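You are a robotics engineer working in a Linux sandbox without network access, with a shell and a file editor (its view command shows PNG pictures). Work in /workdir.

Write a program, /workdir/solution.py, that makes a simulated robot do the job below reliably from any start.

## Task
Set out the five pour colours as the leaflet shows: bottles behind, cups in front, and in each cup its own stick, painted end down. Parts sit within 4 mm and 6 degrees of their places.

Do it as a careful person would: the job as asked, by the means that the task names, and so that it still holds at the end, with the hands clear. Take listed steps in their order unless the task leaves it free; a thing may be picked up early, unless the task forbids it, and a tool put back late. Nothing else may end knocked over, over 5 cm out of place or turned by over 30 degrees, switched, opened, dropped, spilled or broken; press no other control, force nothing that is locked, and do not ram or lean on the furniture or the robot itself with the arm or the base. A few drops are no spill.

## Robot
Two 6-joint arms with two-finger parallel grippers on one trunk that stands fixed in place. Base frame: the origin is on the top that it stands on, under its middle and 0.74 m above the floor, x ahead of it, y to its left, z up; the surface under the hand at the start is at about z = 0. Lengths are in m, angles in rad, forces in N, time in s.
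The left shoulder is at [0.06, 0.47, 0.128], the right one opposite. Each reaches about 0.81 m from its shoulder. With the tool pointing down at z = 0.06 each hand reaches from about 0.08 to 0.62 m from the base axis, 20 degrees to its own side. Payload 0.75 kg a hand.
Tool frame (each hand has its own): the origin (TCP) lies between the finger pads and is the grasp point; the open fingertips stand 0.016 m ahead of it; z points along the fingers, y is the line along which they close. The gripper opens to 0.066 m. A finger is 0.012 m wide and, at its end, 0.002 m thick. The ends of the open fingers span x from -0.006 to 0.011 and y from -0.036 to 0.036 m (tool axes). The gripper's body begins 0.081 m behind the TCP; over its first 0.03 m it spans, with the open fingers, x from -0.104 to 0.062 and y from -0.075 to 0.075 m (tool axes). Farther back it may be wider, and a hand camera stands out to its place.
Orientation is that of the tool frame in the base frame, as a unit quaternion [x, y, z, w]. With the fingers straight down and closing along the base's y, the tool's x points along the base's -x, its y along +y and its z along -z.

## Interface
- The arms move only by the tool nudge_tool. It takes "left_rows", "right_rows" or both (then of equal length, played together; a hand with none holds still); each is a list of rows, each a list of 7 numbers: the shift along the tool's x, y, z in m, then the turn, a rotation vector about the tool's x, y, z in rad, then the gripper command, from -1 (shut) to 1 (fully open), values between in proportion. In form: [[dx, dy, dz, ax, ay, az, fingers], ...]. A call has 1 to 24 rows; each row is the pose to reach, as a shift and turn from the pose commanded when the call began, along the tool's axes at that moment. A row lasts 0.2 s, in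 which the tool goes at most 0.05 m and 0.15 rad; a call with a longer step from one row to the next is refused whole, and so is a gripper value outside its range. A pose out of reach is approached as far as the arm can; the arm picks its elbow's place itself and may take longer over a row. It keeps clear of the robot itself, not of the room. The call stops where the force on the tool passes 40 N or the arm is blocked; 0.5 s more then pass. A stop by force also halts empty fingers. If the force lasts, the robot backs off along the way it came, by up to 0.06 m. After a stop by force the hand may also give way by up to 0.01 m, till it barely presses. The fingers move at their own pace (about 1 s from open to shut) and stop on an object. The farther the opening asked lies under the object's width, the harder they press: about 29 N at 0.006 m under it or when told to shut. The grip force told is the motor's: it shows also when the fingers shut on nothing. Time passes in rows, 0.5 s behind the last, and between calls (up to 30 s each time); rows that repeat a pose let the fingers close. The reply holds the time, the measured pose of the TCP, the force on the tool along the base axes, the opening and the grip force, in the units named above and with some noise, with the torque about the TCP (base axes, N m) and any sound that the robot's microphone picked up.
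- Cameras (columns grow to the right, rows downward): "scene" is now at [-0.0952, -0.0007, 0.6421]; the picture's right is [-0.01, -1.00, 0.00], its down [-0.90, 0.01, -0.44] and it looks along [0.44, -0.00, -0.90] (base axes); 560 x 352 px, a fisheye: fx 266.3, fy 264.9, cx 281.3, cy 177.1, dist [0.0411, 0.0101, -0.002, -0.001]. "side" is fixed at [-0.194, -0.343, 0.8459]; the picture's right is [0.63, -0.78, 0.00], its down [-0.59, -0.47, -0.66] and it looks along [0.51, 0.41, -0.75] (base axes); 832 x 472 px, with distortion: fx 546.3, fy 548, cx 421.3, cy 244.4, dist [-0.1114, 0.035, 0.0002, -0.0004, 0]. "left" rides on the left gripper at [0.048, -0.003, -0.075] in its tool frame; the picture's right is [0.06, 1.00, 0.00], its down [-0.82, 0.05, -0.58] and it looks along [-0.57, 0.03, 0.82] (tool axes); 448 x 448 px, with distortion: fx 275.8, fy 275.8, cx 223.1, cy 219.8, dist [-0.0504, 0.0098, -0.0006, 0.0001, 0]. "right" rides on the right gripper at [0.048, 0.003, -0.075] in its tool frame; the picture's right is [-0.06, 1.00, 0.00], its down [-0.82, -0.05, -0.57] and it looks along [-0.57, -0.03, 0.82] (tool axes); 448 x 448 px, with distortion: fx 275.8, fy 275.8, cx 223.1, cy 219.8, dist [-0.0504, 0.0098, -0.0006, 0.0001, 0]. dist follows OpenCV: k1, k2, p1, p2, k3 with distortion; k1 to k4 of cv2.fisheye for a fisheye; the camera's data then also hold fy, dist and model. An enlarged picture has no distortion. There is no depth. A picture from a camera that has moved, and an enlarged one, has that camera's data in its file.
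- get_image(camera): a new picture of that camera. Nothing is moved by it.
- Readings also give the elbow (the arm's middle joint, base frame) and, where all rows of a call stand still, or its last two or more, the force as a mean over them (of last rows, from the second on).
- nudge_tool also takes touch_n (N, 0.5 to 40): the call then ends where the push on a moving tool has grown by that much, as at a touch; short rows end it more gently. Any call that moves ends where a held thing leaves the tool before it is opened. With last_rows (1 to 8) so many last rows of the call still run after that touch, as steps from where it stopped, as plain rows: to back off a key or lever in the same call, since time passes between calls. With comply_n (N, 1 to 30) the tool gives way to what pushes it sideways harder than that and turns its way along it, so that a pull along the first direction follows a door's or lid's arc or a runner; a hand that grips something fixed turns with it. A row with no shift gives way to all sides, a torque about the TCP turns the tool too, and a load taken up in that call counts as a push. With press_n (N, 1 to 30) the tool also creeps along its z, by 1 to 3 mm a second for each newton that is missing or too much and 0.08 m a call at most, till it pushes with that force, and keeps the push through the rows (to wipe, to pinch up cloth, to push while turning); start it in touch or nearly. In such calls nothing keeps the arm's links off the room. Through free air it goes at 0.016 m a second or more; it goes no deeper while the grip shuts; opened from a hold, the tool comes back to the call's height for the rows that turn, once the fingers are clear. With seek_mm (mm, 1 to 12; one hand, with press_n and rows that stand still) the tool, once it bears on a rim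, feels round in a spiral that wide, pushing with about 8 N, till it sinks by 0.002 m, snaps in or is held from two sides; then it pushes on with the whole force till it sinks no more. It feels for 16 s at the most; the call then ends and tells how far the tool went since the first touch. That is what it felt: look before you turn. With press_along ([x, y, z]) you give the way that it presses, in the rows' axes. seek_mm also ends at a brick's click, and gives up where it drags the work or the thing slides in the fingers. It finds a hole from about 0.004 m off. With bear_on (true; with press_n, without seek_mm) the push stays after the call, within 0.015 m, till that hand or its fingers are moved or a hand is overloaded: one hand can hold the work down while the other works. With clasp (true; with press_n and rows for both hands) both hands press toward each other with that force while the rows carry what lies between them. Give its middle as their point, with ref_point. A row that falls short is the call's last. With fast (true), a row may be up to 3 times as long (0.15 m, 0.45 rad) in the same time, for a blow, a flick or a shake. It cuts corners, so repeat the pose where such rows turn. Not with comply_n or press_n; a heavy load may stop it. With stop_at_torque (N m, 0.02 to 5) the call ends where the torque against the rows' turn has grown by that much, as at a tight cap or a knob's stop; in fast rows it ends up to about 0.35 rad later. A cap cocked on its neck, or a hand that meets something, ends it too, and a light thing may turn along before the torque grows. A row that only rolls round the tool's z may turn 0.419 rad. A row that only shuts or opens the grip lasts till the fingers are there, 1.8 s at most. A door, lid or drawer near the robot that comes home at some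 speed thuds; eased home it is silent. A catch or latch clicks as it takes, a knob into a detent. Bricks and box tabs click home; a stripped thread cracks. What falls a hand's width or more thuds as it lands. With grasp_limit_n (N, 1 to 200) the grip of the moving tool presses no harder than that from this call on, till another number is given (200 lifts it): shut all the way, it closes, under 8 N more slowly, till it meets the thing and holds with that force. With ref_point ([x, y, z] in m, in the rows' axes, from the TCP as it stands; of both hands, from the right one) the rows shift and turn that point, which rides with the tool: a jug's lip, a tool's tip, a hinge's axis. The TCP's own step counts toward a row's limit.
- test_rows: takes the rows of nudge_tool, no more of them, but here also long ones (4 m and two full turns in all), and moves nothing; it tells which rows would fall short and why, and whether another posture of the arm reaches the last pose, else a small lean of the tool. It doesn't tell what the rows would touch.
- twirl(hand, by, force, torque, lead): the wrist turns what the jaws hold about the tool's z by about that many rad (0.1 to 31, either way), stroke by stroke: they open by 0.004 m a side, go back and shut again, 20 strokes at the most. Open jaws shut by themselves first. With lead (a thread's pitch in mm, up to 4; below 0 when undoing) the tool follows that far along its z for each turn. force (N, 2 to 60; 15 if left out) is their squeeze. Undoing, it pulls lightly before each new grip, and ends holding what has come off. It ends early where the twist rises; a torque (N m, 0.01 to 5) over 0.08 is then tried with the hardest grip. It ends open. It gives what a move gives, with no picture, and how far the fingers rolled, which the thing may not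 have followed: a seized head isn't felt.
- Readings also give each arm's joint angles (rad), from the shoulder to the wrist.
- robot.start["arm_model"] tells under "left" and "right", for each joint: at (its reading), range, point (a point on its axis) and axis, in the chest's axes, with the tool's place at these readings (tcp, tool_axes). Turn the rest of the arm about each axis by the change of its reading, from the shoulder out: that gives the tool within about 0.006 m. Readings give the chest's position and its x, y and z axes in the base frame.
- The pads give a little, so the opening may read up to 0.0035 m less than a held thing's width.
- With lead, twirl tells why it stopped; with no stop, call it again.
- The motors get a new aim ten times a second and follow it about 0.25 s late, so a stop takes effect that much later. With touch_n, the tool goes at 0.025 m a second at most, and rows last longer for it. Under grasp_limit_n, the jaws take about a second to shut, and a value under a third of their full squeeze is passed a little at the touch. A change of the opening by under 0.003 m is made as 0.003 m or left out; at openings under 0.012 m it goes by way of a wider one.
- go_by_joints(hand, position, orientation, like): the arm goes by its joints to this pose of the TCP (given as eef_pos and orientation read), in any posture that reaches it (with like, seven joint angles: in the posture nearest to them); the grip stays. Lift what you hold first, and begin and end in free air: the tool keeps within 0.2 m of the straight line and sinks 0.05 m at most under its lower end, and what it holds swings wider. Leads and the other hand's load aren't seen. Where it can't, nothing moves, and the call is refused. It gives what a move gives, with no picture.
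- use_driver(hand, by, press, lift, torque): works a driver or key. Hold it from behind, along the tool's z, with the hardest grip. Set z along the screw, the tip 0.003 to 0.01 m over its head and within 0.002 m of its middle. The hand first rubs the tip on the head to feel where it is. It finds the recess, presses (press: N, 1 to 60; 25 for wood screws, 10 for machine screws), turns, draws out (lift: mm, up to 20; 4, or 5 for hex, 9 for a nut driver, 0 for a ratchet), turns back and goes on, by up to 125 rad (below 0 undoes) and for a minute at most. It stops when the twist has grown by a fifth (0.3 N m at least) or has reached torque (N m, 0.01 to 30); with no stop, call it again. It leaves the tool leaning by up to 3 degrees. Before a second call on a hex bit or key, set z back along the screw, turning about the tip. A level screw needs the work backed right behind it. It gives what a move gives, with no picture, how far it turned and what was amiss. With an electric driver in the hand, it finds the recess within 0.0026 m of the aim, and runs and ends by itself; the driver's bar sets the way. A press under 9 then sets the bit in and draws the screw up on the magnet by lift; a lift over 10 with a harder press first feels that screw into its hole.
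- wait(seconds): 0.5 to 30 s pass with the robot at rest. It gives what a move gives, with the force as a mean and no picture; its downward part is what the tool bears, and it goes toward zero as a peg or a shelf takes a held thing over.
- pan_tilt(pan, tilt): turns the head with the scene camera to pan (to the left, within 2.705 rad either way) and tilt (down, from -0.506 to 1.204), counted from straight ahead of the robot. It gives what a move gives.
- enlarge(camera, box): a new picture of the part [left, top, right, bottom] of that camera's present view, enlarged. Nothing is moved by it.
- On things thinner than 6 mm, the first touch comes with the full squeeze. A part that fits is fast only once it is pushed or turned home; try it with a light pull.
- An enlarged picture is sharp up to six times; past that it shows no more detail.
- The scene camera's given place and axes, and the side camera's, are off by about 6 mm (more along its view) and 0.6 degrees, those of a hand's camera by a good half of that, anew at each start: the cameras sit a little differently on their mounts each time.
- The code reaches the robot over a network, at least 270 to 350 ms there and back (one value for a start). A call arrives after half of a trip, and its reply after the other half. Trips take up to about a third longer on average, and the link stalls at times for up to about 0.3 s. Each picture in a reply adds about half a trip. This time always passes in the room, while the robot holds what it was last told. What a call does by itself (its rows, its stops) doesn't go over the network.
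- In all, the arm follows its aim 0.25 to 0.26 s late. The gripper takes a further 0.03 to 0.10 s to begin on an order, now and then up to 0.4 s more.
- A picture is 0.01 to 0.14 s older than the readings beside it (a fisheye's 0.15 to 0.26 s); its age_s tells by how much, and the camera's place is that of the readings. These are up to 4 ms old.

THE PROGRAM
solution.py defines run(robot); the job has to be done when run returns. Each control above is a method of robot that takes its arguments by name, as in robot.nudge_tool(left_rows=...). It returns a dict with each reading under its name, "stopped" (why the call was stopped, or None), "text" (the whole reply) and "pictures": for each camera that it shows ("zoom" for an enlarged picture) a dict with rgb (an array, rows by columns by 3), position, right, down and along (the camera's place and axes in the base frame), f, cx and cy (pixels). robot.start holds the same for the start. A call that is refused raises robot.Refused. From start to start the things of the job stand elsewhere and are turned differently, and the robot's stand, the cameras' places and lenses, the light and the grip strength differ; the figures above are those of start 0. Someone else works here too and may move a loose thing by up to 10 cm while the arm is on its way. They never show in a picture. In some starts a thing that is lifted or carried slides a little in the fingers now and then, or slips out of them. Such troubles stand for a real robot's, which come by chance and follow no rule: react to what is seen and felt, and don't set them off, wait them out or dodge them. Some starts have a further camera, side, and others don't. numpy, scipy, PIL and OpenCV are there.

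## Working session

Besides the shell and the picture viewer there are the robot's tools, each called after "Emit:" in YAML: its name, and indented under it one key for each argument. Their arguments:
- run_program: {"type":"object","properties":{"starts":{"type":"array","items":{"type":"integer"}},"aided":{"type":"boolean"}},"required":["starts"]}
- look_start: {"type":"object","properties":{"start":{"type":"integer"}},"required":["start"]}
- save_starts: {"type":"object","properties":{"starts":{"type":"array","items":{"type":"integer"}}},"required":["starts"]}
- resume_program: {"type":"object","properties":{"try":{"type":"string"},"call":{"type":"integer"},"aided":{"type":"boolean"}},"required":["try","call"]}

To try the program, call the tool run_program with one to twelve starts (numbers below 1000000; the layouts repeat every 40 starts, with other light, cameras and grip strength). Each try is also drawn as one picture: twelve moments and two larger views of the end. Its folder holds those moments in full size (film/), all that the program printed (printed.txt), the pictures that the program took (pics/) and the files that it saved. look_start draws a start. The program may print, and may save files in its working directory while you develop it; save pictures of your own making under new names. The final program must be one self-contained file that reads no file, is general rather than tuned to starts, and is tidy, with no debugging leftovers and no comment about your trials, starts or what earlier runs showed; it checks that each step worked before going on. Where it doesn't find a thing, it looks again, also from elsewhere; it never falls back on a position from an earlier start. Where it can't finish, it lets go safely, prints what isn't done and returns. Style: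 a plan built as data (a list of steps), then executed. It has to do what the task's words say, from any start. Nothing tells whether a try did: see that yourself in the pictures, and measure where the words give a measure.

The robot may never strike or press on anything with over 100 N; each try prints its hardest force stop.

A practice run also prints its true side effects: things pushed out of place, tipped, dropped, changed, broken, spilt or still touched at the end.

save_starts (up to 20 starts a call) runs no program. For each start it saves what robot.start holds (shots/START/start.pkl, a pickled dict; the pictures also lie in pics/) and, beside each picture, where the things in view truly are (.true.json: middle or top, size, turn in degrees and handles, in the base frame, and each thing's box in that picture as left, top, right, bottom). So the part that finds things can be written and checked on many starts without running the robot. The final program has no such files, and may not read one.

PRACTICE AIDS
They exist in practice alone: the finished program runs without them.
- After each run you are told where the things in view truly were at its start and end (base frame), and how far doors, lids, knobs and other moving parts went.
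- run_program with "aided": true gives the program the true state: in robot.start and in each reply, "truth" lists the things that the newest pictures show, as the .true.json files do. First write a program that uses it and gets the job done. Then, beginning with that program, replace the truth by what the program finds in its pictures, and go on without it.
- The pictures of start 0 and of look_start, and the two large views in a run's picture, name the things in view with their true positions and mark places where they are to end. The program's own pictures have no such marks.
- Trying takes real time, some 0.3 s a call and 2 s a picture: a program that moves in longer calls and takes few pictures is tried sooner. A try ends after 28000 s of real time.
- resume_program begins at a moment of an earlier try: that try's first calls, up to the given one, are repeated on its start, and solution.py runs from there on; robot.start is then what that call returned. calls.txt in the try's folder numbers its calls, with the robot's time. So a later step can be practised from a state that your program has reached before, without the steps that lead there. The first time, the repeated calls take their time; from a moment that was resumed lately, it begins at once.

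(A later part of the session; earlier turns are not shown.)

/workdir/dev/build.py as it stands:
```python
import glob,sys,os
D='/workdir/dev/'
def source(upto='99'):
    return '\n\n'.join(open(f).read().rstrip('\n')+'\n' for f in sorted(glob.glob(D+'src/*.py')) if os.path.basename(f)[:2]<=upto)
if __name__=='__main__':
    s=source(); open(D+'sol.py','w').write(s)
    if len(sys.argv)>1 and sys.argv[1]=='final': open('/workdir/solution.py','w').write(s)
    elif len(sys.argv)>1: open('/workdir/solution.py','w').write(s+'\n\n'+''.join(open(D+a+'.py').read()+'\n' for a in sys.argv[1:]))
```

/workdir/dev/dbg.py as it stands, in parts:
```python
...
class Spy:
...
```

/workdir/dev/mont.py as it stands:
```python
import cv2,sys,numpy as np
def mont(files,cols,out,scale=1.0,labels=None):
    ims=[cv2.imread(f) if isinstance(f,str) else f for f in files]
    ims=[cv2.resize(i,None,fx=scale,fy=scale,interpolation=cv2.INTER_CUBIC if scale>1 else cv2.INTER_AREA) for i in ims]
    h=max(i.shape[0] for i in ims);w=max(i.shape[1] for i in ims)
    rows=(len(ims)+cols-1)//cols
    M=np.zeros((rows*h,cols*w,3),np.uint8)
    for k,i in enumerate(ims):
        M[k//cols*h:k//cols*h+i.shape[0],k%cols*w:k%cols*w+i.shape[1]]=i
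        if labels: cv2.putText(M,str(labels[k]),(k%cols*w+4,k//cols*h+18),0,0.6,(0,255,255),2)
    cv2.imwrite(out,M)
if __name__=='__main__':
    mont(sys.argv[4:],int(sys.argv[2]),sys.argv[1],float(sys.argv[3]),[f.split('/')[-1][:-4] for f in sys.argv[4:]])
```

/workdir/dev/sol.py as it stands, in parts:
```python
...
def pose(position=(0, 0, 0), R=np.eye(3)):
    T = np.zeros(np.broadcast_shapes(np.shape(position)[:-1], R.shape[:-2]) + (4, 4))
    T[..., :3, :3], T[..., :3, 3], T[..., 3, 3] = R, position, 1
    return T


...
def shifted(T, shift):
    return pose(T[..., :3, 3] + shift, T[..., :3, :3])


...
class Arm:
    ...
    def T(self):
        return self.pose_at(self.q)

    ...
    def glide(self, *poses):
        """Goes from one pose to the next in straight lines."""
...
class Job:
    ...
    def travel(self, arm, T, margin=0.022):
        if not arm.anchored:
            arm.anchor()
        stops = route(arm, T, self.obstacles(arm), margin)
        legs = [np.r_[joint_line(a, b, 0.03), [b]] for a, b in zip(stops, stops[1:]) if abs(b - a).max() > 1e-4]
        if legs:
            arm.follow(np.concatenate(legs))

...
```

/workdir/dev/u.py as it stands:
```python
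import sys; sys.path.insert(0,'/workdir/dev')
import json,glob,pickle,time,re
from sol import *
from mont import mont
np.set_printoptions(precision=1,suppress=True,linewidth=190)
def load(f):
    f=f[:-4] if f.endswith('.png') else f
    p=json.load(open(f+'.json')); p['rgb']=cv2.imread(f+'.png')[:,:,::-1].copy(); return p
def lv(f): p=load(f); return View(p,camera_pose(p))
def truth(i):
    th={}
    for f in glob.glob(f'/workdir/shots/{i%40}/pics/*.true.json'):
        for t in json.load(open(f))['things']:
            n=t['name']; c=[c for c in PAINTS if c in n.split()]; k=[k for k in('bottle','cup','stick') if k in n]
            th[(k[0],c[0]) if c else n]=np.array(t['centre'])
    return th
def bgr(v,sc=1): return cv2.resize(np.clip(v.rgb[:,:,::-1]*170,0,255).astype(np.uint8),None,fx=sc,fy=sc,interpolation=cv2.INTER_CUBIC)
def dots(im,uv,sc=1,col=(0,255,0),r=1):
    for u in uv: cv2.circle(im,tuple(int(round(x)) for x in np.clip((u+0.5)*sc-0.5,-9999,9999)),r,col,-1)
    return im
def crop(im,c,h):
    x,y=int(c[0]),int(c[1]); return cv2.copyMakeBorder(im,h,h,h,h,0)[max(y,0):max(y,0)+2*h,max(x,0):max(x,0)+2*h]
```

Emit:
run_program:
  starts: [10,11,12,14,15,16,17,18,19,20,21,22]
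  aided: true

```text
start 10: the program ran to its end; ended at 1310 s after 734 calls; force stops 0; side effects: none; picture: runs/017_start10/film.png
truly, at the start (base frame, m): sealed copper bottle middle [0.289, -0.258, 0.052], turned -71.0 degrees; copper class cup middle [0.439, 0.45, 0.035], turned -82.0 degrees; copper tipped stick middle [0.455, -0.083, 0.063], turned -90.0 degrees; sealed teal bottle middle [0.448, -0.185, 0.052], turned -112.0 degrees; teal class cup middle [0.369, 0.543, 0.035], turned -134.0 degrees; teal tipped stick middle [0.455, 0.037, 0.063], turned -90.0 degrees; sealed violet bottle middle [0.368, -0.145, 0.052], turned -43.0 degrees; violet class cup middle [0.47, 0.297, 0.035], turned 160.0 degrees; violet tipped stick middle [0.455, -0.123, 0.063], turned -90.0 degrees; sealed berry bottle middle [0.181, -0.116, 0.052], turned -49.0 degrees; berry class cup middle [0.356, 0.444, 0.035], turned -175.0 degrees; berry tipped stick middle [0.455, 0.002, 0.063], turned -90.0 degrees; sealed gold bottle middle [0.27, -0.131, 0.052], turned -68.0 degrees; gold class cup middle [0.216, 0.538, 0.035], turned -144.0 degrees; gold tipped stick middle [0.455, -0.043, 0.063], turned -90.0 degrees; kitchen roll middle [0.72, 0.7, 0.115], turned -70.0 degrees
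truly, at the end (base frame, m): sealed copper bottle middle [0.333, 0.309, 0.064], turned -80.0 degrees; copper class cup middle [0.261, 0.309, 0.047], turned -132.0 degrees; copper tipped stick middle [0.188, 0.05, 0.001], turned 0.0 degrees; sealed teal bottle middle [0.333, 0.229, 0.064], turned -142.0 degrees; teal class cup middle [0.261, 0.229, 0.047], turned 165.0 degrees; teal tipped stick middle [0.261, 0.244, 0.067], turned -177.0 degrees; sealed violet bottle middle [0.333, 0.15, 0.064], turned -52.0 degrees; violet class cup middle [0.261, 0.149, 0.047], turned 130.0 degrees; violet tipped stick middle [0.262, 0.165, 0.068], turned 179.0 degrees; sealed berry bottle middle [0.332, 0.071, 0.064], turned -59.0 degrees; berry class cup middle [0.261, 0.069, 0.047], turned 124.0 degrees; berry tipped stick middle [0.26, 0.084, 0.068], turned -177.0 degrees; sealed gold bottle middle [0.333, -0.009, 0.064], turned -68.0 degrees; gold class cup middle [0.262, -0.011, 0.047], turned 166.0 degrees; gold tipped stick middle [0.262, 0.003, 0.067], turned 3.0 degrees
violet bottle: the violet bottle does not go down
copper stick: the left arm finds no clear way
While drawing back: the left arm is at the end of its reach
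copper stick: the left arm finds no clear way
While drawing back: the left arm is at the end of its reach
copper stick: the left arm finds no clear way
While drawing back: the left arm is at the end of its reach
copper stick: the left arm finds no clear way
While drawing back: the left arm is at the end of its reach
copper stick: the left arm finds no clear way
While drawing back: the left arm is at the end of its reach
copper stick: no hand can get at the copper stick
copper stick: no hand can get at the copper stick
copper stick: no hand can get at the copper stick
copper stick: no hand can get at the copper stick
copper stick: no hand can get at the copper stick
copper stick: no hand can get at the copper stick
copper stick: no hand can get at the copper stick
copper stick: no hand can get at the copper stick
copper stick: no hand can get at the copper stick
copper stick: no hand can get at the copper stick
copper stick: no hand can get at the copper stick
copper stick: no hand can get at the copper stick
copper stick: no hand can get at the copper stick
copper stick: no hand can get at the copper stick
copper stick: no hand can get at the copper stick
Not done: the copper stick is not in its place.
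calls 734 real 1156

start 11: the program ran to its end; ended at 1048 s after 482 calls; force stops 0; side effects: none; picture: runs/017_start11/film.png
truly, at the start (base frame, m): sealed copper bottle middle [0.265, -0.318, 0.052], turned -131.0 degrees; copper class cup middle [0.469, 0.346, 0.035], turned 11.0 degrees; copper tipped stick middle [0.455, -0.182, 0.063], turned -90.0 degrees; sealed teal bottle middle [0.443, -0.306, 0.052], turned -121.0 degrees; teal class cup middle [0.499, 0.445, 0.035], turned 57.0 degrees; teal tipped stick middle [0.455, -0.062, 0.063], turned -90.0 degrees; sealed violet bottle middle [0.396, -0.128, 0.052], turned -89.0 degrees; violet class cup middle [0.46, 0.114, 0.035], turned 80.0 degrees; violet tipped stick middle [0.455, -0.222, 0.063], turned -90.0 degrees; sealed berry bottle middle [0.174, -0.194, 0.052], turned -88.0 degrees; berry class cup middle [0.17, 0.346, 0.035], turned 103.0 degrees; berry tipped stick middle [0.455, -0.098, 0.063], turned -90.0 degrees; sealed gold bottle middle [0.345, -0.348, 0.052], turned -153.0 degrees; gold class cup middle [0.268, 0.425, 0.035], turned -135.0 degrees; gold tipped stick middle [0.455, -0.142, 0.063], turned -90.0 degrees; kitchen roll middle [0.72, 0.6, 0.115], turned -70.0 degrees
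truly, at the end (base frame, m): sealed copper bottle middle [0.333, 0.209, 0.064], turned -142.0 degrees; copper class cup middle [0.261, 0.208, 0.047], turned -19.0 degrees; copper tipped stick middle [0.261, 0.224, 0.068], turned 1.0 degrees; sealed teal bottle middle [0.333, 0.129, 0.064], turned -121.0 degrees; teal class cup middle [0.261, 0.128, 0.047], turned 28.0 degrees; teal tipped stick middle [0.26, 0.143, 0.067], turned 2.0 degrees; sealed violet bottle middle [0.333, 0.051, 0.064], turned -50.0 degrees; violet class cup middle [0.261, 0.05, 0.047], turned 70.0 degrees; violet tipped stick middle [0.26, 0.065, 0.068], turned -177.0 degrees; sealed berry bottle middle [0.332, -0.03, 0.064], turned -97.0 degrees; berry class cup middle [0.261, -0.031, 0.047], turned 122.0 degrees; berry tipped stick middle [0.26, -0.016, 0.067], turned 6.0 degrees; sealed gold bottle middle [0.333, -0.109, 0.064], turned -122.0 degrees; gold class cup middle [0.261, -0.112, 0.047], turned -174.0 degrees; gold tipped stick middle [0.26, -0.097, 0.067], turned -176.0 degrees
calls 482 real 936

start 12: the program ran to its end; ended at 1042 s after 488 calls; force stops 0; side effects: none; picture: runs/017_start12/film.png
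truly, at the start (base frame, m): sealed copper bottle middle [0.259, -0.286, 0.052], turned -95.0 degrees; copper class cup middle [0.453, 0.332, 0.035], turned -99.0 degrees; copper tipped stick middle [0.455, -0.183, 0.063], turned -90.0 degrees; sealed teal bottle middle [0.457, -0.324, 0.052], turned -81.0 degrees; teal class cup middle [0.361, 0.44, 0.035], turned 9.0 degrees; teal tipped stick middle [0.455, -0.063, 0.063], turned -90.0 degrees; sealed violet bottle middle [0.348, -0.228, 0.052], turned -131.0 degrees; violet class cup middle [0.445, 0.168, 0.035], turned 21.0 degrees; violet tipped stick middle [0.455, -0.223, 0.063], turned -90.0 degrees; sealed berry bottle middle [0.249, -0.227, 0.052], turned -63.0 degrees; berry class cup middle [0.209, 0.355, 0.035], turned 97.0 degrees; berry tipped stick middle [0.455, -0.098, 0.063], turned -90.0 degrees; sealed gold bottle middle [0.28, -0.35, 0.052], turned -82.0 degrees; gold class cup middle [0.216, 0.447, 0.035], turned -176.0 degrees; gold tipped stick middle [0.455, -0.143, 0.063], turned -90.0 degrees; kitchen roll middle [0.72, 0.6, 0.115], turned -70.0 degrees
truly, at the end (base frame, m): sealed copper bottle middle [0.332, 0.209, 0.064], turned -105.0 degrees; copper class cup middle [0.261, 0.209, 0.047], turned -118.0 degrees; copper tipped stick middle [0.261, 0.224, 0.067], turned 178.0 degrees; sealed teal bottle middle [0.332, 0.129, 0.064], turned -71.0 degrees; teal class cup middle [0.261, 0.129, 0.047], turned -31.0 degrees; teal tipped stick middle [0.26, 0.144, 0.068], turned 2.0 degrees; sealed violet bottle middle [0.333, 0.05, 0.064], turned -111.0 degrees; violet class cup middle [0.261, 0.05, 0.047], turned 10.0 degrees; violet tipped stick middle [0.26, 0.064, 0.067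], turned -176.0 degrees; sealed berry bottle middle [0.333, -0.029, 0.064], turned -93.0 degrees; berry class cup middle [0.261, -0.031, 0.047], turned 88.0 degrees; berry tipped stick middle [0.263, -0.017, 0.067], turned 0.0 degrees; sealed gold bottle middle [0.333, -0.109, 0.064], turned -112.0 degrees; gold class cup middle [0.261, -0.11, 0.047], turned -96.0 degrees; gold tipped stick middle [0.26, -0.095, 0.068], turned -176.0 degrees
copper cup: the copper cup is not where it was
calls 488 real 941

start 14: the program ran to its end; ended at 1061 s after 480 calls; force stops 0; side effects: none; picture: runs/017_start14/film.png
truly, at the start (base frame, m): sealed copper bottle middle [0.286, -0.328, 0.052], turned -149.0 degrees; copper class cup middle [0.401, 0.321, 0.035], turned 21.0 degrees; copper tipped stick middle [0.455, -0.182, 0.063], turned -90.0 degrees; sealed teal bottle middle [0.486, -0.316, 0.052], turned -129.0 degrees; teal class cup middle [0.383, 0.46, 0.035], turned -113.0 degrees; teal tipped stick middle [0.455, -0.062, 0.063], turned -90.0 degrees; sealed violet bottle middle [0.386, -0.185, 0.052], turned -108.0 degrees; violet class cup middle [0.434, 0.191, 0.035], turned 39.0 degrees; violet tipped stick middle [0.455, -0.222, 0.063], turned -90.0 degrees; sealed berry bottle middle [0.398, -0.105, 0.052], turned -71.0 degrees; berry class cup middle [0.275, 0.312, 0.035], turned -13.0 degrees; berry tipped stick middle [0.455, -0.098, 0.063], turned -90.0 degrees; sealed gold bottle middle [0.421, -0.33, 0.052], turned 104.0 degrees; gold class cup middle [0.263, 0.425, 0.035], turned -101.0 degrees; gold tipped stick middle [0.455, -0.142, 0.063], turned -90.0 degrees; kitchen roll middle [0.72, 0.6, 0.115], turned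 -70.0 degrees
truly, at the end (base frame, m): sealed copper bottle middle [0.333, 0.209, 0.064], turned -149.0 degrees; copper class cup middle [0.261, 0.209, 0.047], turned 1.0 degrees; copper tipped stick middle [0.26, 0.224, 0.068], turned -178.0 degrees; sealed teal bottle middle [0.333, 0.129, 0.064], turned -121.0 degrees; teal class cup middle [0.261, 0.128, 0.047], turned -151.0 degrees; teal tipped stick middle [0.26, 0.143, 0.067], turned 3.0 degrees; sealed violet bottle middle [0.332, 0.051, 0.064], turned -90.0 degrees; violet class cup middle [0.261, 0.049, 0.047], turned 29.0 degrees; violet tipped stick middle [0.261, 0.062, 0.065], turned -180.0 degrees; sealed berry bottle middle [0.332, -0.029, 0.064], turned -20.0 degrees; berry class cup middle [0.261, -0.032, 0.047], turned -23.0 degrees; berry tipped stick middle [0.26, -0.017, 0.067], turned 3.0 degrees; sealed gold bottle middle [0.333, -0.11, 0.064], turned 134.0 degrees; gold class cup middle [0.261, -0.111, 0.047], turned -141.0 degrees; gold tipped stick middle [0.262, -0.098, 0.066], turned -177.0 degrees
calls 480 real 939

start 15: the program ran to its end; ended at 1032 s after 487 calls; force stops 0; side effects: none; picture: runs/017_start15/film.png
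truly, at the start (base frame, m): sealed copper bottle middle [0.185, -0.16, 0.052], turned -122.0 degrees; copper class cup middle [0.39, 0.43, 0.035], turned -86.0 degrees; copper tipped stick middle [0.455, -0.082, 0.063], turned -90.0 degrees; sealed teal bottle middle [0.551, -0.18, 0.052], turned -43.0 degrees; teal class cup middle [0.482, 0.45, 0.035], turned -21.0 degrees; teal tipped stick middle [0.455, 0.038, 0.063], turned -90.0 degrees; sealed violet bottle middle [0.374, -0.112, 0.052], turned -164.0 degrees; violet class cup middle [0.477, 0.265, 0.035], turned -86.0 degrees; violet tipped stick middle [0.455, -0.122, 0.063], turned -90.0 degrees; sealed berry bottle middle [0.261, -0.173, 0.052], turned -92.0 degrees; berry class cup middle [0.304, 0.448, 0.035], turned 153.0 degrees; berry tipped stick middle [0.455, 0.002, 0.063], turned -90.0 degrees; sealed gold bottle middle [0.481, -0.205, 0.052], turned -67.0 degrees; gold class cup middle [0.31, 0.586, 0.035], turned -136.0 degrees; gold tipped stick middle [0.455, -0.042, 0.063], turned -90.0 degrees; kitchen roll middle [0.72, 0.7, 0.115], turned -70.0 degrees
truly, at the end (base frame, m): sealed copper bottle middle [0.332, 0.309, 0.064], turned -73.0 degrees; copper class cup middle [0.261, 0.309, 0.047], turned -126.0 degrees; copper tipped stick middle [0.259, 0.324, 0.067], turned 5.0 degrees; sealed teal bottle middle [0.333, 0.229, 0.064], turned 37.0 degrees; teal class cup middle [0.262, 0.229, 0.047], turned -61.0 degrees; teal tipped stick middle [0.261, 0.244, 0.067], turned -176.0 degrees; sealed violet bottle middle [0.332, 0.15, 0.064], turned -153.0 degrees; violet class cup middle [0.261, 0.148, 0.047], turned -106.0 degrees; violet tipped stick middle [0.26, 0.164, 0.068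], turned 4.0 degrees; sealed berry bottle middle [0.333, 0.07, 0.064], turned -141.0 degrees; berry class cup middle [0.262, 0.069, 0.047], turned 113.0 degrees; berry tipped stick middle [0.261, 0.085, 0.068], turned -179.0 degrees; sealed gold bottle middle [0.333, -0.009, 0.064], turned -57.0 degrees; gold class cup middle [0.261, -0.011, 0.047], turned 176.0 degrees; gold tipped stick middle [0.262, 0.002, 0.066], turned -1.0 degrees
gold bottle: the gold bottle does not go down
gold bottle: the gold bottle does not go down
calls 487 real 943

start 16: the program ran to its end; ended at 1005 s after 461 calls; force stops 0; side effects: none; picture: runs/017_start16/film.png
truly, at the start (base frame, m): sealed copper bottle middle [0.159, -0.223, 0.052], turned -112.0 degrees; copper class cup middle [0.41, 0.444, 0.035], turned -86.0 degrees; copper tipped stick middle [0.455, -0.082, 0.063], turned -90.0 degrees; sealed teal bottle middle [0.454, -0.253, 0.052], turned -46.0 degrees; teal class cup middle [0.372, 0.545, 0.035], turned -49.0 degrees; teal tipped stick middle [0.455, 0.038, 0.063], turned -90.0 degrees; sealed violet bottle middle [0.389, -0.095, 0.052], turned -74.0 degrees; violet class cup middle [0.449, 0.327, 0.035], turned -152.0 degrees; violet tipped stick middle [0.455, -0.122, 0.063], turned -90.0 degrees; sealed berry bottle middle [0.258, -0.155, 0.052], turned -113.0 degrees; berry class cup middle [0.215, 0.407, 0.035], turned -106.0 degrees; berry tipped stick middle [0.455, 0.002, 0.063], turned -90.0 degrees; sealed gold bottle middle [0.322, -0.137, 0.052], turned -158.0 degrees; gold class cup middle [0.223, 0.545, 0.035], turned -136.0 degrees; gold tipped stick middle [0.455, -0.042, 0.063], turned -90.0 degrees;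 kitchen roll middle [0.72, 0.7, 0.115], turned -70.0 degrees
truly, at the end (base frame, m): sealed copper bottle middle [0.333, 0.311, 0.064], turned -101.0 degrees; copper class cup middle [0.26, 0.309, 0.047], turned -136.0 degrees; copper tipped stick middle [0.259, 0.325, 0.068], turned -179.0 degrees; sealed teal bottle middle [0.333, 0.229, 0.064], turned -44.0 degrees; teal class cup middle [0.261, 0.229, 0.047], turned -119.0 degrees; teal tipped stick middle [0.26, 0.245, 0.068], turned -178.0 degrees; sealed violet bottle middle [0.333, 0.149, 0.064], turned -31.0 degrees; violet class cup middle [0.26, 0.148, 0.047], turned 179.0 degrees; violet tipped stick middle [0.261, 0.163, 0.067], turned 180.0 degrees; sealed berry bottle middle [0.332, 0.07, 0.064], turned -103.0 degrees; berry class cup middle [0.261, 0.069, 0.047], turned -156.0 degrees; berry tipped stick middle [0.262, 0.081, 0.065], turned 180.0 degrees; sealed gold bottle middle [0.332, -0.01, 0.064], turned -148.0 degrees; gold class cup middle [0.261, -0.011, 0.047], turned 162.0 degrees; gold tipped stick middle [0.262, 0.003, 0.067], turned 1.0 degrees
calls 461 real 881

start 17: the program ran to its end; ended at 1052 s after 493 calls; force stops 0; side effects: none; picture: runs/017_start17/film.png
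truly, at the start (base frame, m): sealed copper bottle middle [0.261, -0.338, 0.052], turned -143.0 degrees; copper class cup middle [0.429, 0.33, 0.035], turned -82.0 degrees; copper tipped stick middle [0.455, -0.182, 0.063], turned -90.0 degrees; sealed teal bottle middle [0.453, -0.286, 0.052], turned 124.0 degrees; teal class cup middle [0.465, 0.423, 0.035], turned 138.0 degrees; teal tipped stick middle [0.455, -0.062, 0.063], turned -90.0 degrees; sealed violet bottle middle [0.361, -0.197, 0.052], turned -102.0 degrees; violet class cup middle [0.511, 0.142, 0.035], turned 65.0 degrees; violet tipped stick middle [0.455, -0.222, 0.063], turned -90.0 degrees; sealed berry bottle middle [0.276, -0.263, 0.052], turned -90.0 degrees; berry class cup middle [0.208, 0.329, 0.035], turned -36.0 degrees; berry tipped stick middle [0.455, -0.098, 0.063], turned -90.0 degrees; sealed gold bottle middle [0.374, -0.316, 0.052], turned -179.0 degrees; gold class cup middle [0.218, 0.417, 0.035], turned -176.0 degrees; gold tipped stick middle [0.455, -0.142, 0.063], turned -90.0 degrees; kitchen roll middle [0.72, 0.6, 0.115], turned -70.0 degrees
truly, at the end (base frame, m): sealed copper bottle middle [0.333, 0.21, 0.064], turned -143.0 degrees; copper class cup middle [0.261, 0.209, 0.047], turned -111.0 degrees; copper tipped stick middle [0.26, 0.224, 0.068], turned -178.0 degrees; sealed teal bottle middle [0.333, 0.129, 0.064], turned 94.0 degrees; teal class cup middle [0.261, 0.129, 0.047], turned 68.0 degrees; teal tipped stick middle [0.26, 0.144, 0.067], turned 3.0 degrees; sealed violet bottle middle [0.333, 0.051, 0.064], turned -82.0 degrees; violet class cup middle [0.261, 0.048, 0.047], turned 55.0 degrees; violet tipped stick middle [0.26, 0.064, 0.067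], turned -177.0 degrees; sealed berry bottle middle [0.332, -0.029, 0.064], turned -80.0 degrees; berry class cup middle [0.261, -0.031, 0.047], turned -36.0 degrees; berry tipped stick middle [0.26, -0.017, 0.067], turned 4.0 degrees; sealed gold bottle middle [0.333, -0.109, 0.064], turned -159.0 degrees; gold class cup middle [0.261, -0.112, 0.047], turned -106.0 degrees; gold tipped stick middle [0.26, -0.097, 0.067], turned -174.0 degrees
copper bottle: the copper bottle does not go down
calls 493 real 964

start 18: the program ran to its end; ended at 1034 s after 470 calls; force stops 0; side effects: none; picture: runs/017_start18/film.png
truly, at the start (base frame, m): sealed copper bottle middle [0.209, -0.203, 0.052], turned -126.0 degrees; copper class cup middle [0.379, 0.445, 0.035], turned 19.0 degrees; copper tipped stick middle [0.455, -0.083, 0.063], turned -90.0 degrees; sealed teal bottle middle [0.546, -0.1, 0.052], turned -69.0 degrees; teal class cup middle [0.383, 0.543, 0.035], turned 95.0 degrees; teal tipped stick middle [0.455, 0.037, 0.063], turned -90.0 degrees; sealed violet bottle middle [0.356, -0.147, 0.052], turned -52.0 degrees; violet class cup middle [0.457, 0.348, 0.035], turned 152.0 degrees; violet tipped stick middle [0.455, -0.123, 0.063], turned -90.0 degrees; sealed berry bottle middle [0.274, -0.142, 0.052], turned -100.0 degrees; berry class cup middle [0.224, 0.427, 0.035], turned 99.0 degrees; berry tipped stick middle [0.455, 0.002, 0.063], turned -90.0 degrees; sealed gold bottle middle [0.347, -0.255, 0.052], turned 125.0 degrees; gold class cup middle [0.201, 0.553, 0.035], turned -152.0 degrees; gold tipped stick middle [0.455, -0.043, 0.063], turned -90.0 degrees; colours leaflet middle [0.644, 0.28, 0.133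], turned -79.0 degrees
truly, at the end (base frame, m): sealed copper bottle middle [0.332, 0.309, 0.064], turned -116.0 degrees; copper class cup middle [0.262, 0.309, 0.047], turned -22.0 degrees; copper tipped stick middle [0.261, 0.324, 0.068], turned -178.0 degrees; sealed teal bottle middle [0.333, 0.229, 0.064], turned 1.0 degrees; teal class cup middle [0.261, 0.229, 0.047], turned -5.0 degrees; teal tipped stick middle [0.261, 0.244, 0.067], turned 2.0 degrees; sealed violet bottle middle [0.332, 0.149, 0.064], turned -62.0 degrees; violet class cup middle [0.261, 0.149, 0.047], turned 122.0 degrees; violet tipped stick middle [0.26, 0.165, 0.068], turned -178.0 degrees; sealed berry bottle middle [0.332, 0.07, 0.064], turned -110.0 degrees; berry class cup middle [0.261, 0.069, 0.047], turned 39.0 degrees; berry tipped stick middle [0.261, 0.084, 0.067], turned 179.0 degrees; sealed gold bottle middle [0.333, -0.009, 0.064], turned 144.0 degrees; gold class cup middle [0.261, -0.012, 0.047], turned 128.0 degrees; gold tipped stick middle [0.262, 0.003, 0.067], turned -2.0 degrees
calls 470 real 900

start 19: the program ran to its end; ended at 1138 s after 532 calls; force stops 0; side effects: none; picture: runs/017_start19/film.png
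truly, at the start (base frame, m): sealed copper bottle middle [0.265, -0.35, 0.052], turned -128.0 degrees; copper class cup middle [0.473, 0.319, 0.035], turned -88.0 degrees; copper tipped stick middle [0.455, -0.183, 0.063], turned -90.0 degrees; sealed teal bottle middle [0.545, -0.252, 0.052], turned -128.0 degrees; teal class cup middle [0.364, 0.491, 0.035], turned -39.0 degrees; teal tipped stick middle [0.455, -0.063, 0.063], turned -90.0 degrees; sealed violet bottle middle [0.399, -0.184, 0.052], turned -98.0 degrees; violet class cup middle [0.503, 0.185, 0.035], turned 147.0 degrees; violet tipped stick middle [0.455, -0.223, 0.063], turned -90.0 degrees; sealed berry bottle middle [0.151, -0.176, 0.052], turned -95.0 degrees; berry class cup middle [0.2, 0.324, 0.035], turned -93.0 degrees; berry tipped stick middle [0.455, -0.098, 0.063], turned -90.0 degrees; sealed gold bottle middle [0.383, -0.332, 0.052], turned 68.0 degrees; gold class cup middle [0.217, 0.423, 0.035], turned 62.0 degrees; gold tipped stick middle [0.455, -0.143, 0.063], turned -90.0 degrees; kitchen roll middle [0.72, 0.6, 0.115], turned -70.0 degrees
truly, at the end (base frame, m): sealed copper bottle middle [0.333, 0.21, 0.064], turned -123.0 degrees; copper class cup middle [0.261, 0.209, 0.047], turned -118.0 degrees; copper tipped stick middle [0.261, 0.224, 0.068], turned 1.0 degrees; sealed teal bottle middle [0.333, 0.129, 0.064], turned -171.0 degrees; teal class cup middle [0.262, 0.129, 0.047], turned -88.0 degrees; teal tipped stick middle [0.26, 0.144, 0.067], turned 3.0 degrees; sealed violet bottle middle [0.333, 0.05, 0.064], turned -72.0 degrees; violet class cup middle [0.261, 0.049, 0.047], turned 127.0 degrees; violet tipped stick middle [0.26, 0.064, 0.068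], turned -178.0 degrees; sealed berry bottle middle [0.332, -0.029, 0.064], turned -107.0 degrees; berry class cup middle [0.261, -0.032, 0.047], turned -93.0 degrees; berry tipped stick middle [0.26, -0.017, 0.067], turned 3.0 degrees; sealed gold bottle middle [0.332, -0.109, 0.064], turned 97.0 degrees; gold class cup middle [0.261, -0.111, 0.047], turned 151.0 degrees; gold tipped stick middle [0.261, -0.099, 0.065], turned 176.0 degrees
gold bottle: the gold bottle does not go down
copper bottle: the copper bottle does not go down
violet stick: the violet stick is not seen in the hand
calls 532 real 1030

start 20: the program ran to its end; ended at 4984 s after 2715 calls; force stops 0; side effects: none; picture: runs/017_start20/film.png
truly, at the start (base frame, m): sealed copper bottle middle [0.191, -0.326, 0.052], turned 7.0 degrees; copper class cup middle [0.413, 0.358, 0.035], turned -74.0 degrees; copper tipped stick middle [0.455, -0.183, 0.063], turned -90.0 degrees; sealed teal bottle middle [0.523, -0.184, 0.052], turned -116.0 degrees; teal class cup middle [0.376, 0.477, 0.035], turned 109.0 degrees; teal tipped stick middle [0.455, -0.063, 0.063], turned -90.0 degrees; sealed violet bottle middle [0.379, -0.237, 0.052], turned -107.0 degrees; violet class cup middle [0.481, 0.269, 0.035], turned 154.0 degrees; violet tipped stick middle [0.455, -0.223, 0.063], turned -90.0 degrees; sealed berry bottle middle [0.182, -0.154, 0.052], turned -60.0 degrees; berry class cup middle [0.305, 0.339, 0.035], turned 153.0 degrees; berry tipped stick middle [0.455, -0.098, 0.063], turned -90.0 degrees; sealed gold bottle middle [0.473, -0.324, 0.052], turned -133.0 degrees; gold class cup middle [0.198, 0.368, 0.035], turned 80.0 degrees; gold tipped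 stick middle [0.455, -0.143, 0.063], turned -90.0 degrees; kitchen roll middle [0.72, 0.6, 0.115], turned -70.0 degrees
truly, at the end (base frame, m): sealed copper bottle middle [0.333, 0.209, 0.064], turned -3.0 degrees; copper class cup middle [0.448, 0.407, 0.023], turned -33.0 degrees; copper tipped stick middle [0.455, -0.183, 0.063], turned -90.0 degrees; sealed teal bottle middle [0.333, 0.129, 0.064], turned -116.0 degrees; teal class cup middle [0.261, 0.128, 0.047], turned 94.0 degrees; teal tipped stick middle [0.259, 0.143, 0.067], turned 4.0 degrees; sealed violet bottle middle [0.333, 0.05, 0.064], turned -75.0 degrees; violet class cup middle [0.261, 0.049, 0.047], turned 140.0 degrees; violet tipped stick middle [0.262, 0.064, 0.067], turned 2.0 degrees; sealed berry bottle middle [0.333, -0.029, 0.064], turned -71.0 degrees; berry class cup middle [0.262, -0.031, 0.047], turned -150.0 degrees; berry tipped stick middle [0.261, -0.017, 0.067], turned 4.0 degrees; sealed gold bottle middle [0.333, -0.11, 0.064], turned -103.0 degrees; gold class cup middle [0.213, -0.798, -0.716], turned 154.0 degrees; gold tipped stick middle [0.228, -0.054, 0.013], turned 64.0 degrees
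ich is not the copper cup
copper cup: the fingers shut to 0.004 m, which is not the copper cup
berry cup: the berry cup does not go down
berry cup: the berry cup does not go down
berry cup: the berry cup does not go down
berry cup: the berry cup does not go down
berry cup: the berry cup does not go down
violet cup: the violet cup is not where it was
violet cup: the fingers shut to 0.004 m, which is not the violet cup
violet cup: the violet cup is not where it was
violet cup: the fingers shut to 0.004 m, which is not the violet cup
violet cup: the fingers shut to 0.004 m, which is not the violet cup
teal cup: the left arm stopped: stopped in row 9 (left hand): the held thing left the tool; the commanded pose is now the measured one
teal cup: the teal cup is not where it was
teal cup: the teal cup is not where it was
teal cup: the fingers shut to 0.020 m, which is not the teal cup
copper cup: the fingers shut to 0.040 m, which is not the copper cup
copper cup: the fingers shut to 0.000 m, which is not the copper cup
copper cup: the fingers shut to 0.040 m, which is not the copper cup
copper cup: the copper cup is not where it was
copper cup: the copper cup is not where it was
gold stick: the gold stick does not go down
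gold stick: the gold cup is not where it was
gold stick: no hand can get at the gold stick
gold stick: no hand can get at the gold stick
gold cup: the gold cup is not found
gold cup: the gold cup is not found
gold cup: the gold cup is not found
gold cup: the gold cup is not found
gold cup: the gold cup is not found
berry cup: no hand can get at the berry cup
violet cup: the violet cup is not where it was
copper cup: the copper cup is not where it was
copper cup: the copper cup is not where it was
copper cup: the copper cup is not where it was
copper cup: the copper cup is not where it was
copper cup: the copper cup is not where it was
gold cup: the gold cup is not found
gold cup: the gold cup is not found
gold cup: the gold cup is not found
gold cup: the gold cup is not found
gold cup: the gold cup is not found
copper cup: the copper cup is not where it was
copper cup: the copper cup is not where it was
copper cup: the copper cup is not where it was
copper cup: the copper cup is not where it was
copper cup: the copper cup is not where it was
Not done: the gold cup is not in its place.
Not done: the copper cup is not in its place.
Not done: the copper stick is not in its place.
Not done: the gold stick is not in its place.
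calls 2715 real 3665

start 21: the program ran to its end; ended at 985 s after 458 calls; force stops 0; side effects: none; picture: runs/017_start21/film.png
truly, at the start (base frame, m): sealed copper bottle middle [0.3, -0.187, 0.052], turned -97.0 degrees; copper class cup middle [0.491, 0.448, 0.035], turned -103.0 degrees; copper tipped stick middle [0.455, -0.082, 0.063], turned -90.0 degrees; sealed teal bottle middle [0.437, -0.2, 0.052], turned -79.0 degrees; teal class cup middle [0.398, 0.537, 0.035], turned -34.0 degrees; teal tipped stick middle [0.455, 0.038, 0.063], turned -90.0 degrees; sealed violet bottle middle [0.382, -0.14, 0.052], turned -72.0 degrees; violet class cup middle [0.39, 0.388, 0.035], turned 77.0 degrees; violet tipped stick middle [0.455, -0.122, 0.063], turned -90.0 degrees; sealed berry bottle middle [0.143, -0.11, 0.052], turned -46.0 degrees; berry class cup middle [0.227, 0.414, 0.035], turned -138.0 degrees; berry tipped stick middle [0.455, 0.002, 0.063], turned -90.0 degrees; sealed gold bottle middle [0.304, -0.243, 0.052], turned -65.0 degrees; gold class cup middle [0.209, 0.574, 0.035], turned -14.0 degrees; gold tipped stick middle [0.455, -0.042, 0.063], turned -90.0 degrees; kitchen roll middle [0.72, 0.7, 0.115], turned -70.0 degrees
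truly, at the end (base frame, m): sealed copper bottle middle [0.332, 0.31, 0.064], turned -88.0 degrees; copper class cup middle [0.26, 0.309, 0.047], turned -152.0 degrees; copper tipped stick middle [0.259, 0.325, 0.068], turned -177.0 degrees; sealed teal bottle middle [0.333, 0.229, 0.064], turned -89.0 degrees; teal class cup middle [0.261, 0.229, 0.047], turned -94.0 degrees; teal tipped stick middle [0.259, 0.244, 0.068], turned 4.0 degrees; sealed violet bottle middle [0.333, 0.151, 0.064], turned 48.0 degrees; violet class cup middle [0.261, 0.149, 0.047], turned 17.0 degrees; violet tipped stick middle [0.26, 0.163, 0.067], turned 2.0 degrees; sealed berry bottle middle [0.333, 0.069, 0.064], turned -26.0 degrees; berry class cup middle [0.261, 0.069, 0.047], turned 163.0 degrees; berry tipped stick middle [0.258, 0.084, 0.068], turned 6.0 degrees; sealed gold bottle middle [0.332, -0.009, 0.064], turned -85.0 degrees; gold class cup middle [0.262, -0.01, 0.047], turned -85.0 degrees; gold tipped stick middle [0.261, 0.005, 0.067], turned 4.0 degrees
calls 458 real 883

start 22: the program ran to its end; ended at 1009 s after 481 calls; force stops 0; side effects: none; picture: runs/017_start22/film.png
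truly, at the start (base frame, m): sealed copper bottle middle [0.23, -0.256, 0.052], turned -115.0 degrees; copper class cup middle [0.4, 0.389, 0.035], turned -121.0 degrees; copper tipped stick middle [0.455, -0.132, 0.063], turned -90.0 degrees; sealed teal bottle middle [0.504, -0.259, 0.052], turned -109.0 degrees; teal class cup middle [0.438, 0.479, 0.035], turned 5.0 degrees; teal tipped stick middle [0.455, -0.012, 0.063], turned -90.0 degrees; sealed violet bottle middle [0.392, -0.104, 0.052], turned 179.0 degrees; violet class cup middle [0.442, 0.26, 0.035], turned 42.0 degrees; violet tipped stick middle [0.455, -0.172, 0.063], turned -90.0 degrees; sealed berry bottle middle [0.158, -0.18, 0.052], turned -16.0 degrees; berry class cup middle [0.225, 0.378, 0.035], turned 137.0 degrees; berry tipped stick middle [0.455, -0.048, 0.063], turned -90.0 degrees; sealed gold bottle middle [0.347, -0.289, 0.052], turned -50.0 degrees; gold class cup middle [0.258, 0.482, 0.035], turned 128.0 degrees; gold tipped stick middle [0.455, -0.092, 0.063], turned -90.0 degrees; kitchen roll middle [0.72, 0.65, 0.115], turned -70.0 degrees
truly, at the end (base frame, m): sealed copper bottle middle [0.332, 0.26, 0.064], turned -134.0 degrees; copper class cup middle [0.261, 0.26, 0.047], turned -160.0 degrees; copper tipped stick middle [0.26, 0.275, 0.068], turned 1.0 degrees; sealed teal bottle middle [0.333, 0.18, 0.064], turned -89.0 degrees; teal class cup middle [0.262, 0.18, 0.047], turned -76.0 degrees; teal tipped stick middle [0.261, 0.195, 0.067], turned -178.0 degrees; sealed violet bottle middle [0.331, 0.101, 0.064], turned -161.0 degrees; violet class cup middle [0.262, 0.1, 0.047], turned 22.0 degrees; violet tipped stick middle [0.26, 0.114, 0.067],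 turned 2.0 degrees; sealed berry bottle middle [0.333, 0.021, 0.064], turned -26.0 degrees; berry class cup middle [0.261, 0.019, 0.047], turned 117.0 degrees; berry tipped stick middle [0.26, 0.034, 0.067], turned -177.0 degrees; sealed gold bottle middle [0.333, -0.059, 0.064], turned -30.0 degrees; gold class cup middle [0.261, -0.06, 0.047], turned 87.0 degrees; gold tipped stick middle [0.266, -0.046, 0.067], turned 163.0 degrees
teal bottle: the teal bottle does not go down
calls 481 real 914
```

```bash
cd /workdir/runs; n=$(grep -n TROUBLE 017_start20/log.txt | head -1 | cut -d: -f1); sed -n "$((n-22)),$((n+50))p" 017_start20/log.txt | cut -c1-170 | grep -v "tray_outline"; grep -n TROUBLE 017_start20/log.txt | head -24 | cut -c1-150
```

```text
193/423s    fit bottle_copper 74 0.58 moved [ 0.2  0.3  0.2  2.2 -4.8 -0. ] err [-1.3  1.5  0.5] tilt 0.4/0
193/423s    fit bottle_copper 75 0.59 moved [-0.2 -0.1  0.1 -3.2  2.9  0. ] err [-1.4  1.5  0.6] tilt 0.4/0
193/423s    hold True [ 0.1  0.  -0.4  1.2 -2.1  0.1]
193/423s  PLACE left the copper bottle [341.8 203.9  12. ]
195/431s    travel left [342.8 200.9 125.5] miss [ 0.7  0.7  0.6 -5.   1.2 -1.8]
196/431s    fit bottle_copper 60 0.45 moved [-0.1  0.2  0.5 -1.3 -1.  -0.1] err [-1.6  1.9  0.4] tilt 1.3/1
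196/431s    fit bottle_copper 66 0.50 moved [ 0.1  0.   0.4 -4.6 -2.6 -0.1] err [-1.5  1.8  0.4] tilt 1.3/1
196/431s    fit bottle_copper 50 0.38 moved [-0.6  1.2 -0.2 16.6  8.  -0. ] err [-1.5  1.7  0.2] tilt 1.3/1
196/431s    fit bottle_copper 56 0.42 moved [-0.3  0.1  0.2 -1.9  2.6 -0. ] err [-1.6  1.8  0.4] tilt 1.3/1
196/431s    hold True [ 1.6  0.1 -0.  -1.2 18.3  0.1]
196/431s    learn left True [-0.2  0.2  0.1 -1.3 -1.3 -0.3] [5, -5, 0, 1, -3, -13, -5, 2, 2, 37, -3, -49, 1, 0, -1, -4, -5, 0]
197/434s       glide l [0.  0.3 0.3 0.5 1.7 1.8] F [0.9 0.4 3. ] w 30.9
198/434s    fit bottle_copper 56 0.43 moved [-0.1  0.3  0.5  0.4  1.9 -0.1] err [-2.1  1.4 -0.3] tilt 0.6/1
198/434s    fit bottle_copper 56 0.43 moved [-0.1  0.3  0.5  0.4  1.9 -0.1] err [-2.1  1.4 -0.3] tilt 0.6/1
198/434s    fit bottle_copper 45 0.34 moved [ 0.7 -0.1 -0.2  0.7 -6.2  0. ] err [-2.2  1.5 -0.5] tilt 0.5/1
198/434s    fit bottle_copper 52 0.40 moved [-0.2 -0.1  0.  -1.3  5.  -0.1] err [-2.1  1.4 -0.5] tilt 0.2/1
198/434s    hold True [-0.9  0.   0.   1.2 -8.5  0.1]
198/434s    learn left True [ 0.1 -0.4 -0.   0.8  0.9 -0. ] [5, -5, -1, 0, -3, -13, -5, 3, 1, 37, -2, -50, 1, 0, -2, -4, -4, 0]
198/434s       settle l [-0.4  0.9  0.3  7.   5.3  2. ] F [0 0 0] w 30.9
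199/437s       glide l [-0.9  0.9 -7.6  9.2  8.5  1.4] F [-3.3  2.8 17.9] w 30.9
199/437s TROUBLE the copper bottle does not go down
205/443s    fit bottle_copper 49 0.37 moved [ 0.5  0.9  0.4  5.  -7.7 -0.1] err [-1.   1.   0.6] tilt 0.7/1
205/443s    fit bottle_copper 49 0.37 moved [ 0.4  0.8  0.9  2.7 -7.8 -0.1] err [-0.9  0.9  0.6] tilt 0.6/1
205/443s    fit bottle_copper 50 0.37 moved [ 0.2  1.3  0.3 21.   4.2  0. ] err [-1.1  1.2  0.5] tilt 1.2/1
205/443s    fit bottle_copper 63 0.49 moved [ 0.6  0.6  0.2  7.8 -9.3 -0.2] err [-1.   1.3  0.6] tilt 1.7/1
205/443s    hold True [  0.9   1.7  -0.5 -23.6  18.8   0.2]
206/446s       glide l [-0.6 -0.6  1.4 -1.6  3.3  2.1] F [ 0.4 -1.1 -5.2] w 30.9
206/446s   RECOVERED ['the copper bottle', 'None']
206/446s  PLACE left the copper bottle [341.8 203.9  12. ]
207/448s    travel left [342.7 203.3 123.9] miss [ 0.8 -1.3  1.9 -9.1 -7.4 -4.4]
208/448s    fit bottle_copper 76 0.55 moved [-0.3  0.5 -0.3 14.  12.2 -0.5] err [-1.9  0.9 -0.6] tilt 3.6/2
208/448s    fit bottle_copper 60 0.44 moved [-0.4  0.3  0.6 -2.4 -0.8  0.1] err [-2.6  1.6  0.2] tilt 2.5/2
208/448s    fit bottle_copper 47 0.35 moved [-1.7  1.5 -0.3 18.  22.5 -0.6] err [-2.4  1.4 -0.2] tilt 2.6/2
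208/448s    fit bottle_copper 66 0.49 moved [-0.2  0.   0.3 -4.3  0.3  0.1] err [-2.6  1.7  0.2] tilt 2.6/2
208/448s    hold True [ 2.6 -1.7  0.7 19.5 48.4 -0.9]
208/448s    learn left True [ 0.1  0.2  0.   0.3  0.3 -0.2] [5, -5, 0, 0, -2, -13, -5, 3, 1, 37, -2, -50, 1, 0, -1, -4, -4, 0]
209/451s       glide l [ 0.3  0.5  1.  -2.  -6.2 -2.1] F [ 5.9 -5.3 -1.1] w 30.9
210/451s    fit bottle_copper 67 0.51 moved [ 0.1  0.1  0.4 -3.8 -3.7 -0. ] err [-2.   0.7 -0.1] tilt 2.3/2
210/451s    fit bottle_copper 67 0.51 moved [ 0.2 -0.   0.4 -5.6 -4.7 -0.1] err [-2.   0.7 -0.2] tilt 2.3/2
210/451s    fit bottle_copper 48 0.37 moved [-4.6  3.8  0.3 45.1 58.2 -0.7] err [-2.2  0.9 -0.5] tilt 1.3/2
210/451s    fit bottle_copper 61 0.47 moved [  0.4  -0.9   0.3 -13.5  -5.2  -0.2] err [-2.1  0.7 -0.2] tilt 2.1/2
210/451s    hold True [ -2.3  -0.1  -0.7   3.3 -45.3  -0.1]
210/451s    learn left True [0.1 0.  0.  0.6 0.6 0.4] [5, -5, 0, 1, -2, -13, -5, 3, 0, 37, -2, -50, 1, 0, -1, -4, -4, 0]
211/454s       settle l [-0.7  0.5  0.1 -6.3 -7.3 -0.1] F [-6.4  5.  -3. ] w 30.9
212/456s       glide l [ 0.1  0.7 -0.6 -4.1 -4.1 -0. ] F [0.1 0.4 2.8] w 30.9
213/458s       glide l [ 0.3  0.2 -0.1 -2.7 -3.   3.9] F [-0.3  1.8  9.3] w 30.9
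214/460s    fingers left 48.0 0.0 [ 0.4 -1.2  0.9]
215/464s       glide l [-1.1 -0.7 -0.8 -4.6  0.9 -2.8] F [ 1.  -0.7 -4. ] w 48.0
216/464s    fit bottle_copper 78 0.70 moved [ 0.5 -0.4 -0.4 -1.3 -2.4 -0. ] err [-1.6  0.6 -0.4] tilt 0.2/0
216/464s STEP Step(kind='cup', colour='gold', column=4) real 378
217/464s  PICK left the gold cup tilt 20 cost 0.7 [211.2 364.5   0. ] err [2.  1.8 0. ] tilt 0.0/0
219/472s    travel left [200.4 354.1 105.6] miss [-0.2  1.3  0.4  3.1 -4.6  0.1]
221/472s    fit cup_gold 84 0.58 moved [-0.6 -0.3  0.3 -0.1  1.4  0. ] err [-1.5 -0.5  0.3] tilt 0.1/0
222/475s       glide l [  3.6   5.1 -15.3   8.   -0.    1.6] F [-1.2 -0.6  3.9] w 66.0
225/479s       settle l [  5.6   5.7 -17.2   6.9   0.3  -3.4] F [-1.  -1.3  3.3] w 66.0
226/481s    fingers left 53.4 5.1 [-0.1 -2.   3.8]
227/483s       glide l [ -0.2   0.1 -29.6   3.8  -4.9 -72.4] F [-0.3 -0.5 -4. ] w 53.3
228/483s    fit cup_gold 81 0.59 moved [ 0.8  0.5 -0.5 -3.3 -1.5  0. ] err [-0.1  0.3 -0.7] tilt 0.5/0
228/483s    fit cup_gold 81 0.59 moved [ 0.8  0.5 -0.5 -3.3 -1.5  0. ] err [-0.1  0.3 -0.7] tilt 0.5/0
228/483s    fit cup_gold 28 0.19 moved [ -19.2  -19.5   -3.2 -263.7  269.6   -0.4] err [ 25.9  24.5 -18.9] tilt 18.1/0
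228/483s    fit cup_gold 38 0.26 moved [-0.   0.1 -0.  -6.8 -0.5 -0.4] err [ 25.9  24.8 -18.9] tilt 17.8/0
228/483s    hold True [-0.7 -0.2  0.8  3.2  1.2 -1.2]
228/483s  PLACE left the gold cup [ 267.9 -115.6   12. ]
231/494s    travel left [ 251.9 -121.2  157.8] miss [ 13.2  10.4 -31.1  10.7  -3.9   3.9]
232/494s    fit cup_gold 69 0.50 moved [ 0.5 -0.7 -1.1  1.8 -0.9 -0. ] err [-0.4 -0.4 -1.5] tilt 0.3/1
232/494s    fit cup_gold 73 0.53 moved [ 0.2 -0.4 -0.3  4.4 -1.  -0.1] err [-0.8  0.2 -0.1] tilt 0.3/1
232/494s    fit cup_gold 22 0.15 moved [-13.4  25.6  -3.7 336.8 175.7   4.3] err [ 16.8 -30.6 -17.3] tilt 18.8/1
232/494s    fit cup_gold 37 0.26 moved [ 0.1  0.1 -0.2  8.4 -6.   1.4] err [ 16.7 -30.7 -17.5] tilt 18.6/1
232/494s    hold True [ 0.3  0.3  1.6 -4.7 11.1  1.8]
306:199/437s TROUBLE the copper bottle does not go down
386:243/516s TROUBLE the gold cup does not go down
429:262/546s TROUBLE the gold cup does not go down
472:281/577s TROUBLE the gold cup does not go down
515:300/608s TROUBLE the gold cup does not go down
558:319/639s TROUBLE the gold cup does not go down
578:350/696s TROUBLE the fingers shut to 0.004 m, which is not the berry cup
585:361/710s TROUBLE the berry cup is not where it was
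596:386/754s TROUBLE the fingers shut to 0.004 m, which is not the berry cup
606:402/782s TROUBLE the fingers shut to 0.004 m, which is not the berry cup
613:413/796s TROUBLE the berry cup is not where it was
625:438/841s TROUBLE the fingers shut to 0.004 m, which is not the violet cup
632:449/855s TROUBLE the violet cup is not where it was
643:474/900s TROUBLE the fingers shut to 0.004 m, which is not the violet cup
650:485/914s TROUBLE the violet cup is not where it was
661:510/959s TROUBLE the fingers shut to 0.005 m, which is not the violet cup
714:544/1022s TROUBLE the teal cup does not go down
757:563/1052s TROUBLE the teal cup does not go down
800:582/1081s TROUBLE the teal cup does not go down
843:601/1111s TROUBLE the teal cup does not go down
886:620/1141s TROUBLE the teal cup does not go down
906:650/1198s TROUBLE the fingers shut to 0.004 m, which is not the copper cup
913:661/1212s TROUBLE the copper cup is not where it was
924:686/1255s TROUBLE the fingers shut to 0.004 m, which is not the copper cup
```

```bash
cd /workdir/dev; python3 - <<'E'
from u import *
for e in pickle.load(open('/workdir/runs/017_start20/rec.pkl','rb')):
    if e['picture'].get('call') in(221,228) and e['kind']=='look': np.save('/tmp/r%d.npy'%e['picture']['call'],e['reading']); print(e['reading'][:3,3]*1e3,e['q']*100,e['reading'][:3,:3]*100)
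E
cat > exp3.py <<'E'
def run(robot):
    robot=Spy(robot); job=Job(robot); arm=job.arms[0]; T=np.load('/tmp/r221.npy')
    job.travel(arm,shifted(T,Z*.1)); arm.glide(T)
    print(robot.test_rows(left_rows=[[0,0,z,0,0,0,1] for z in (.02,.04,.065)])['text'][:900])
    arm.glide(T@pose(Z*.065)); r=DEV['reply']; print(r['text'][:1500]); print({k:v for k,v in r.items() if not k.startswith(('left','right','text'))})
E
python3 build.py dbg exp3
```

```text
[185.6 361.2 102.8] [-107.2  -54.4  253.4   31.4  124.1 -186.2] [[-74.7 -62.6  22.3]
 [-59.3  77.9  20.2]
 [-30.    1.9 -95.4]]
[189.4 366.  126.3] [-102.5  -57.2  246.6   29.5  134.2 -184.7] [[-70.8 -67.7  20. ]
 [-64.2  73.5  21.6]
 [-29.4   2.4 -95.6]]
```

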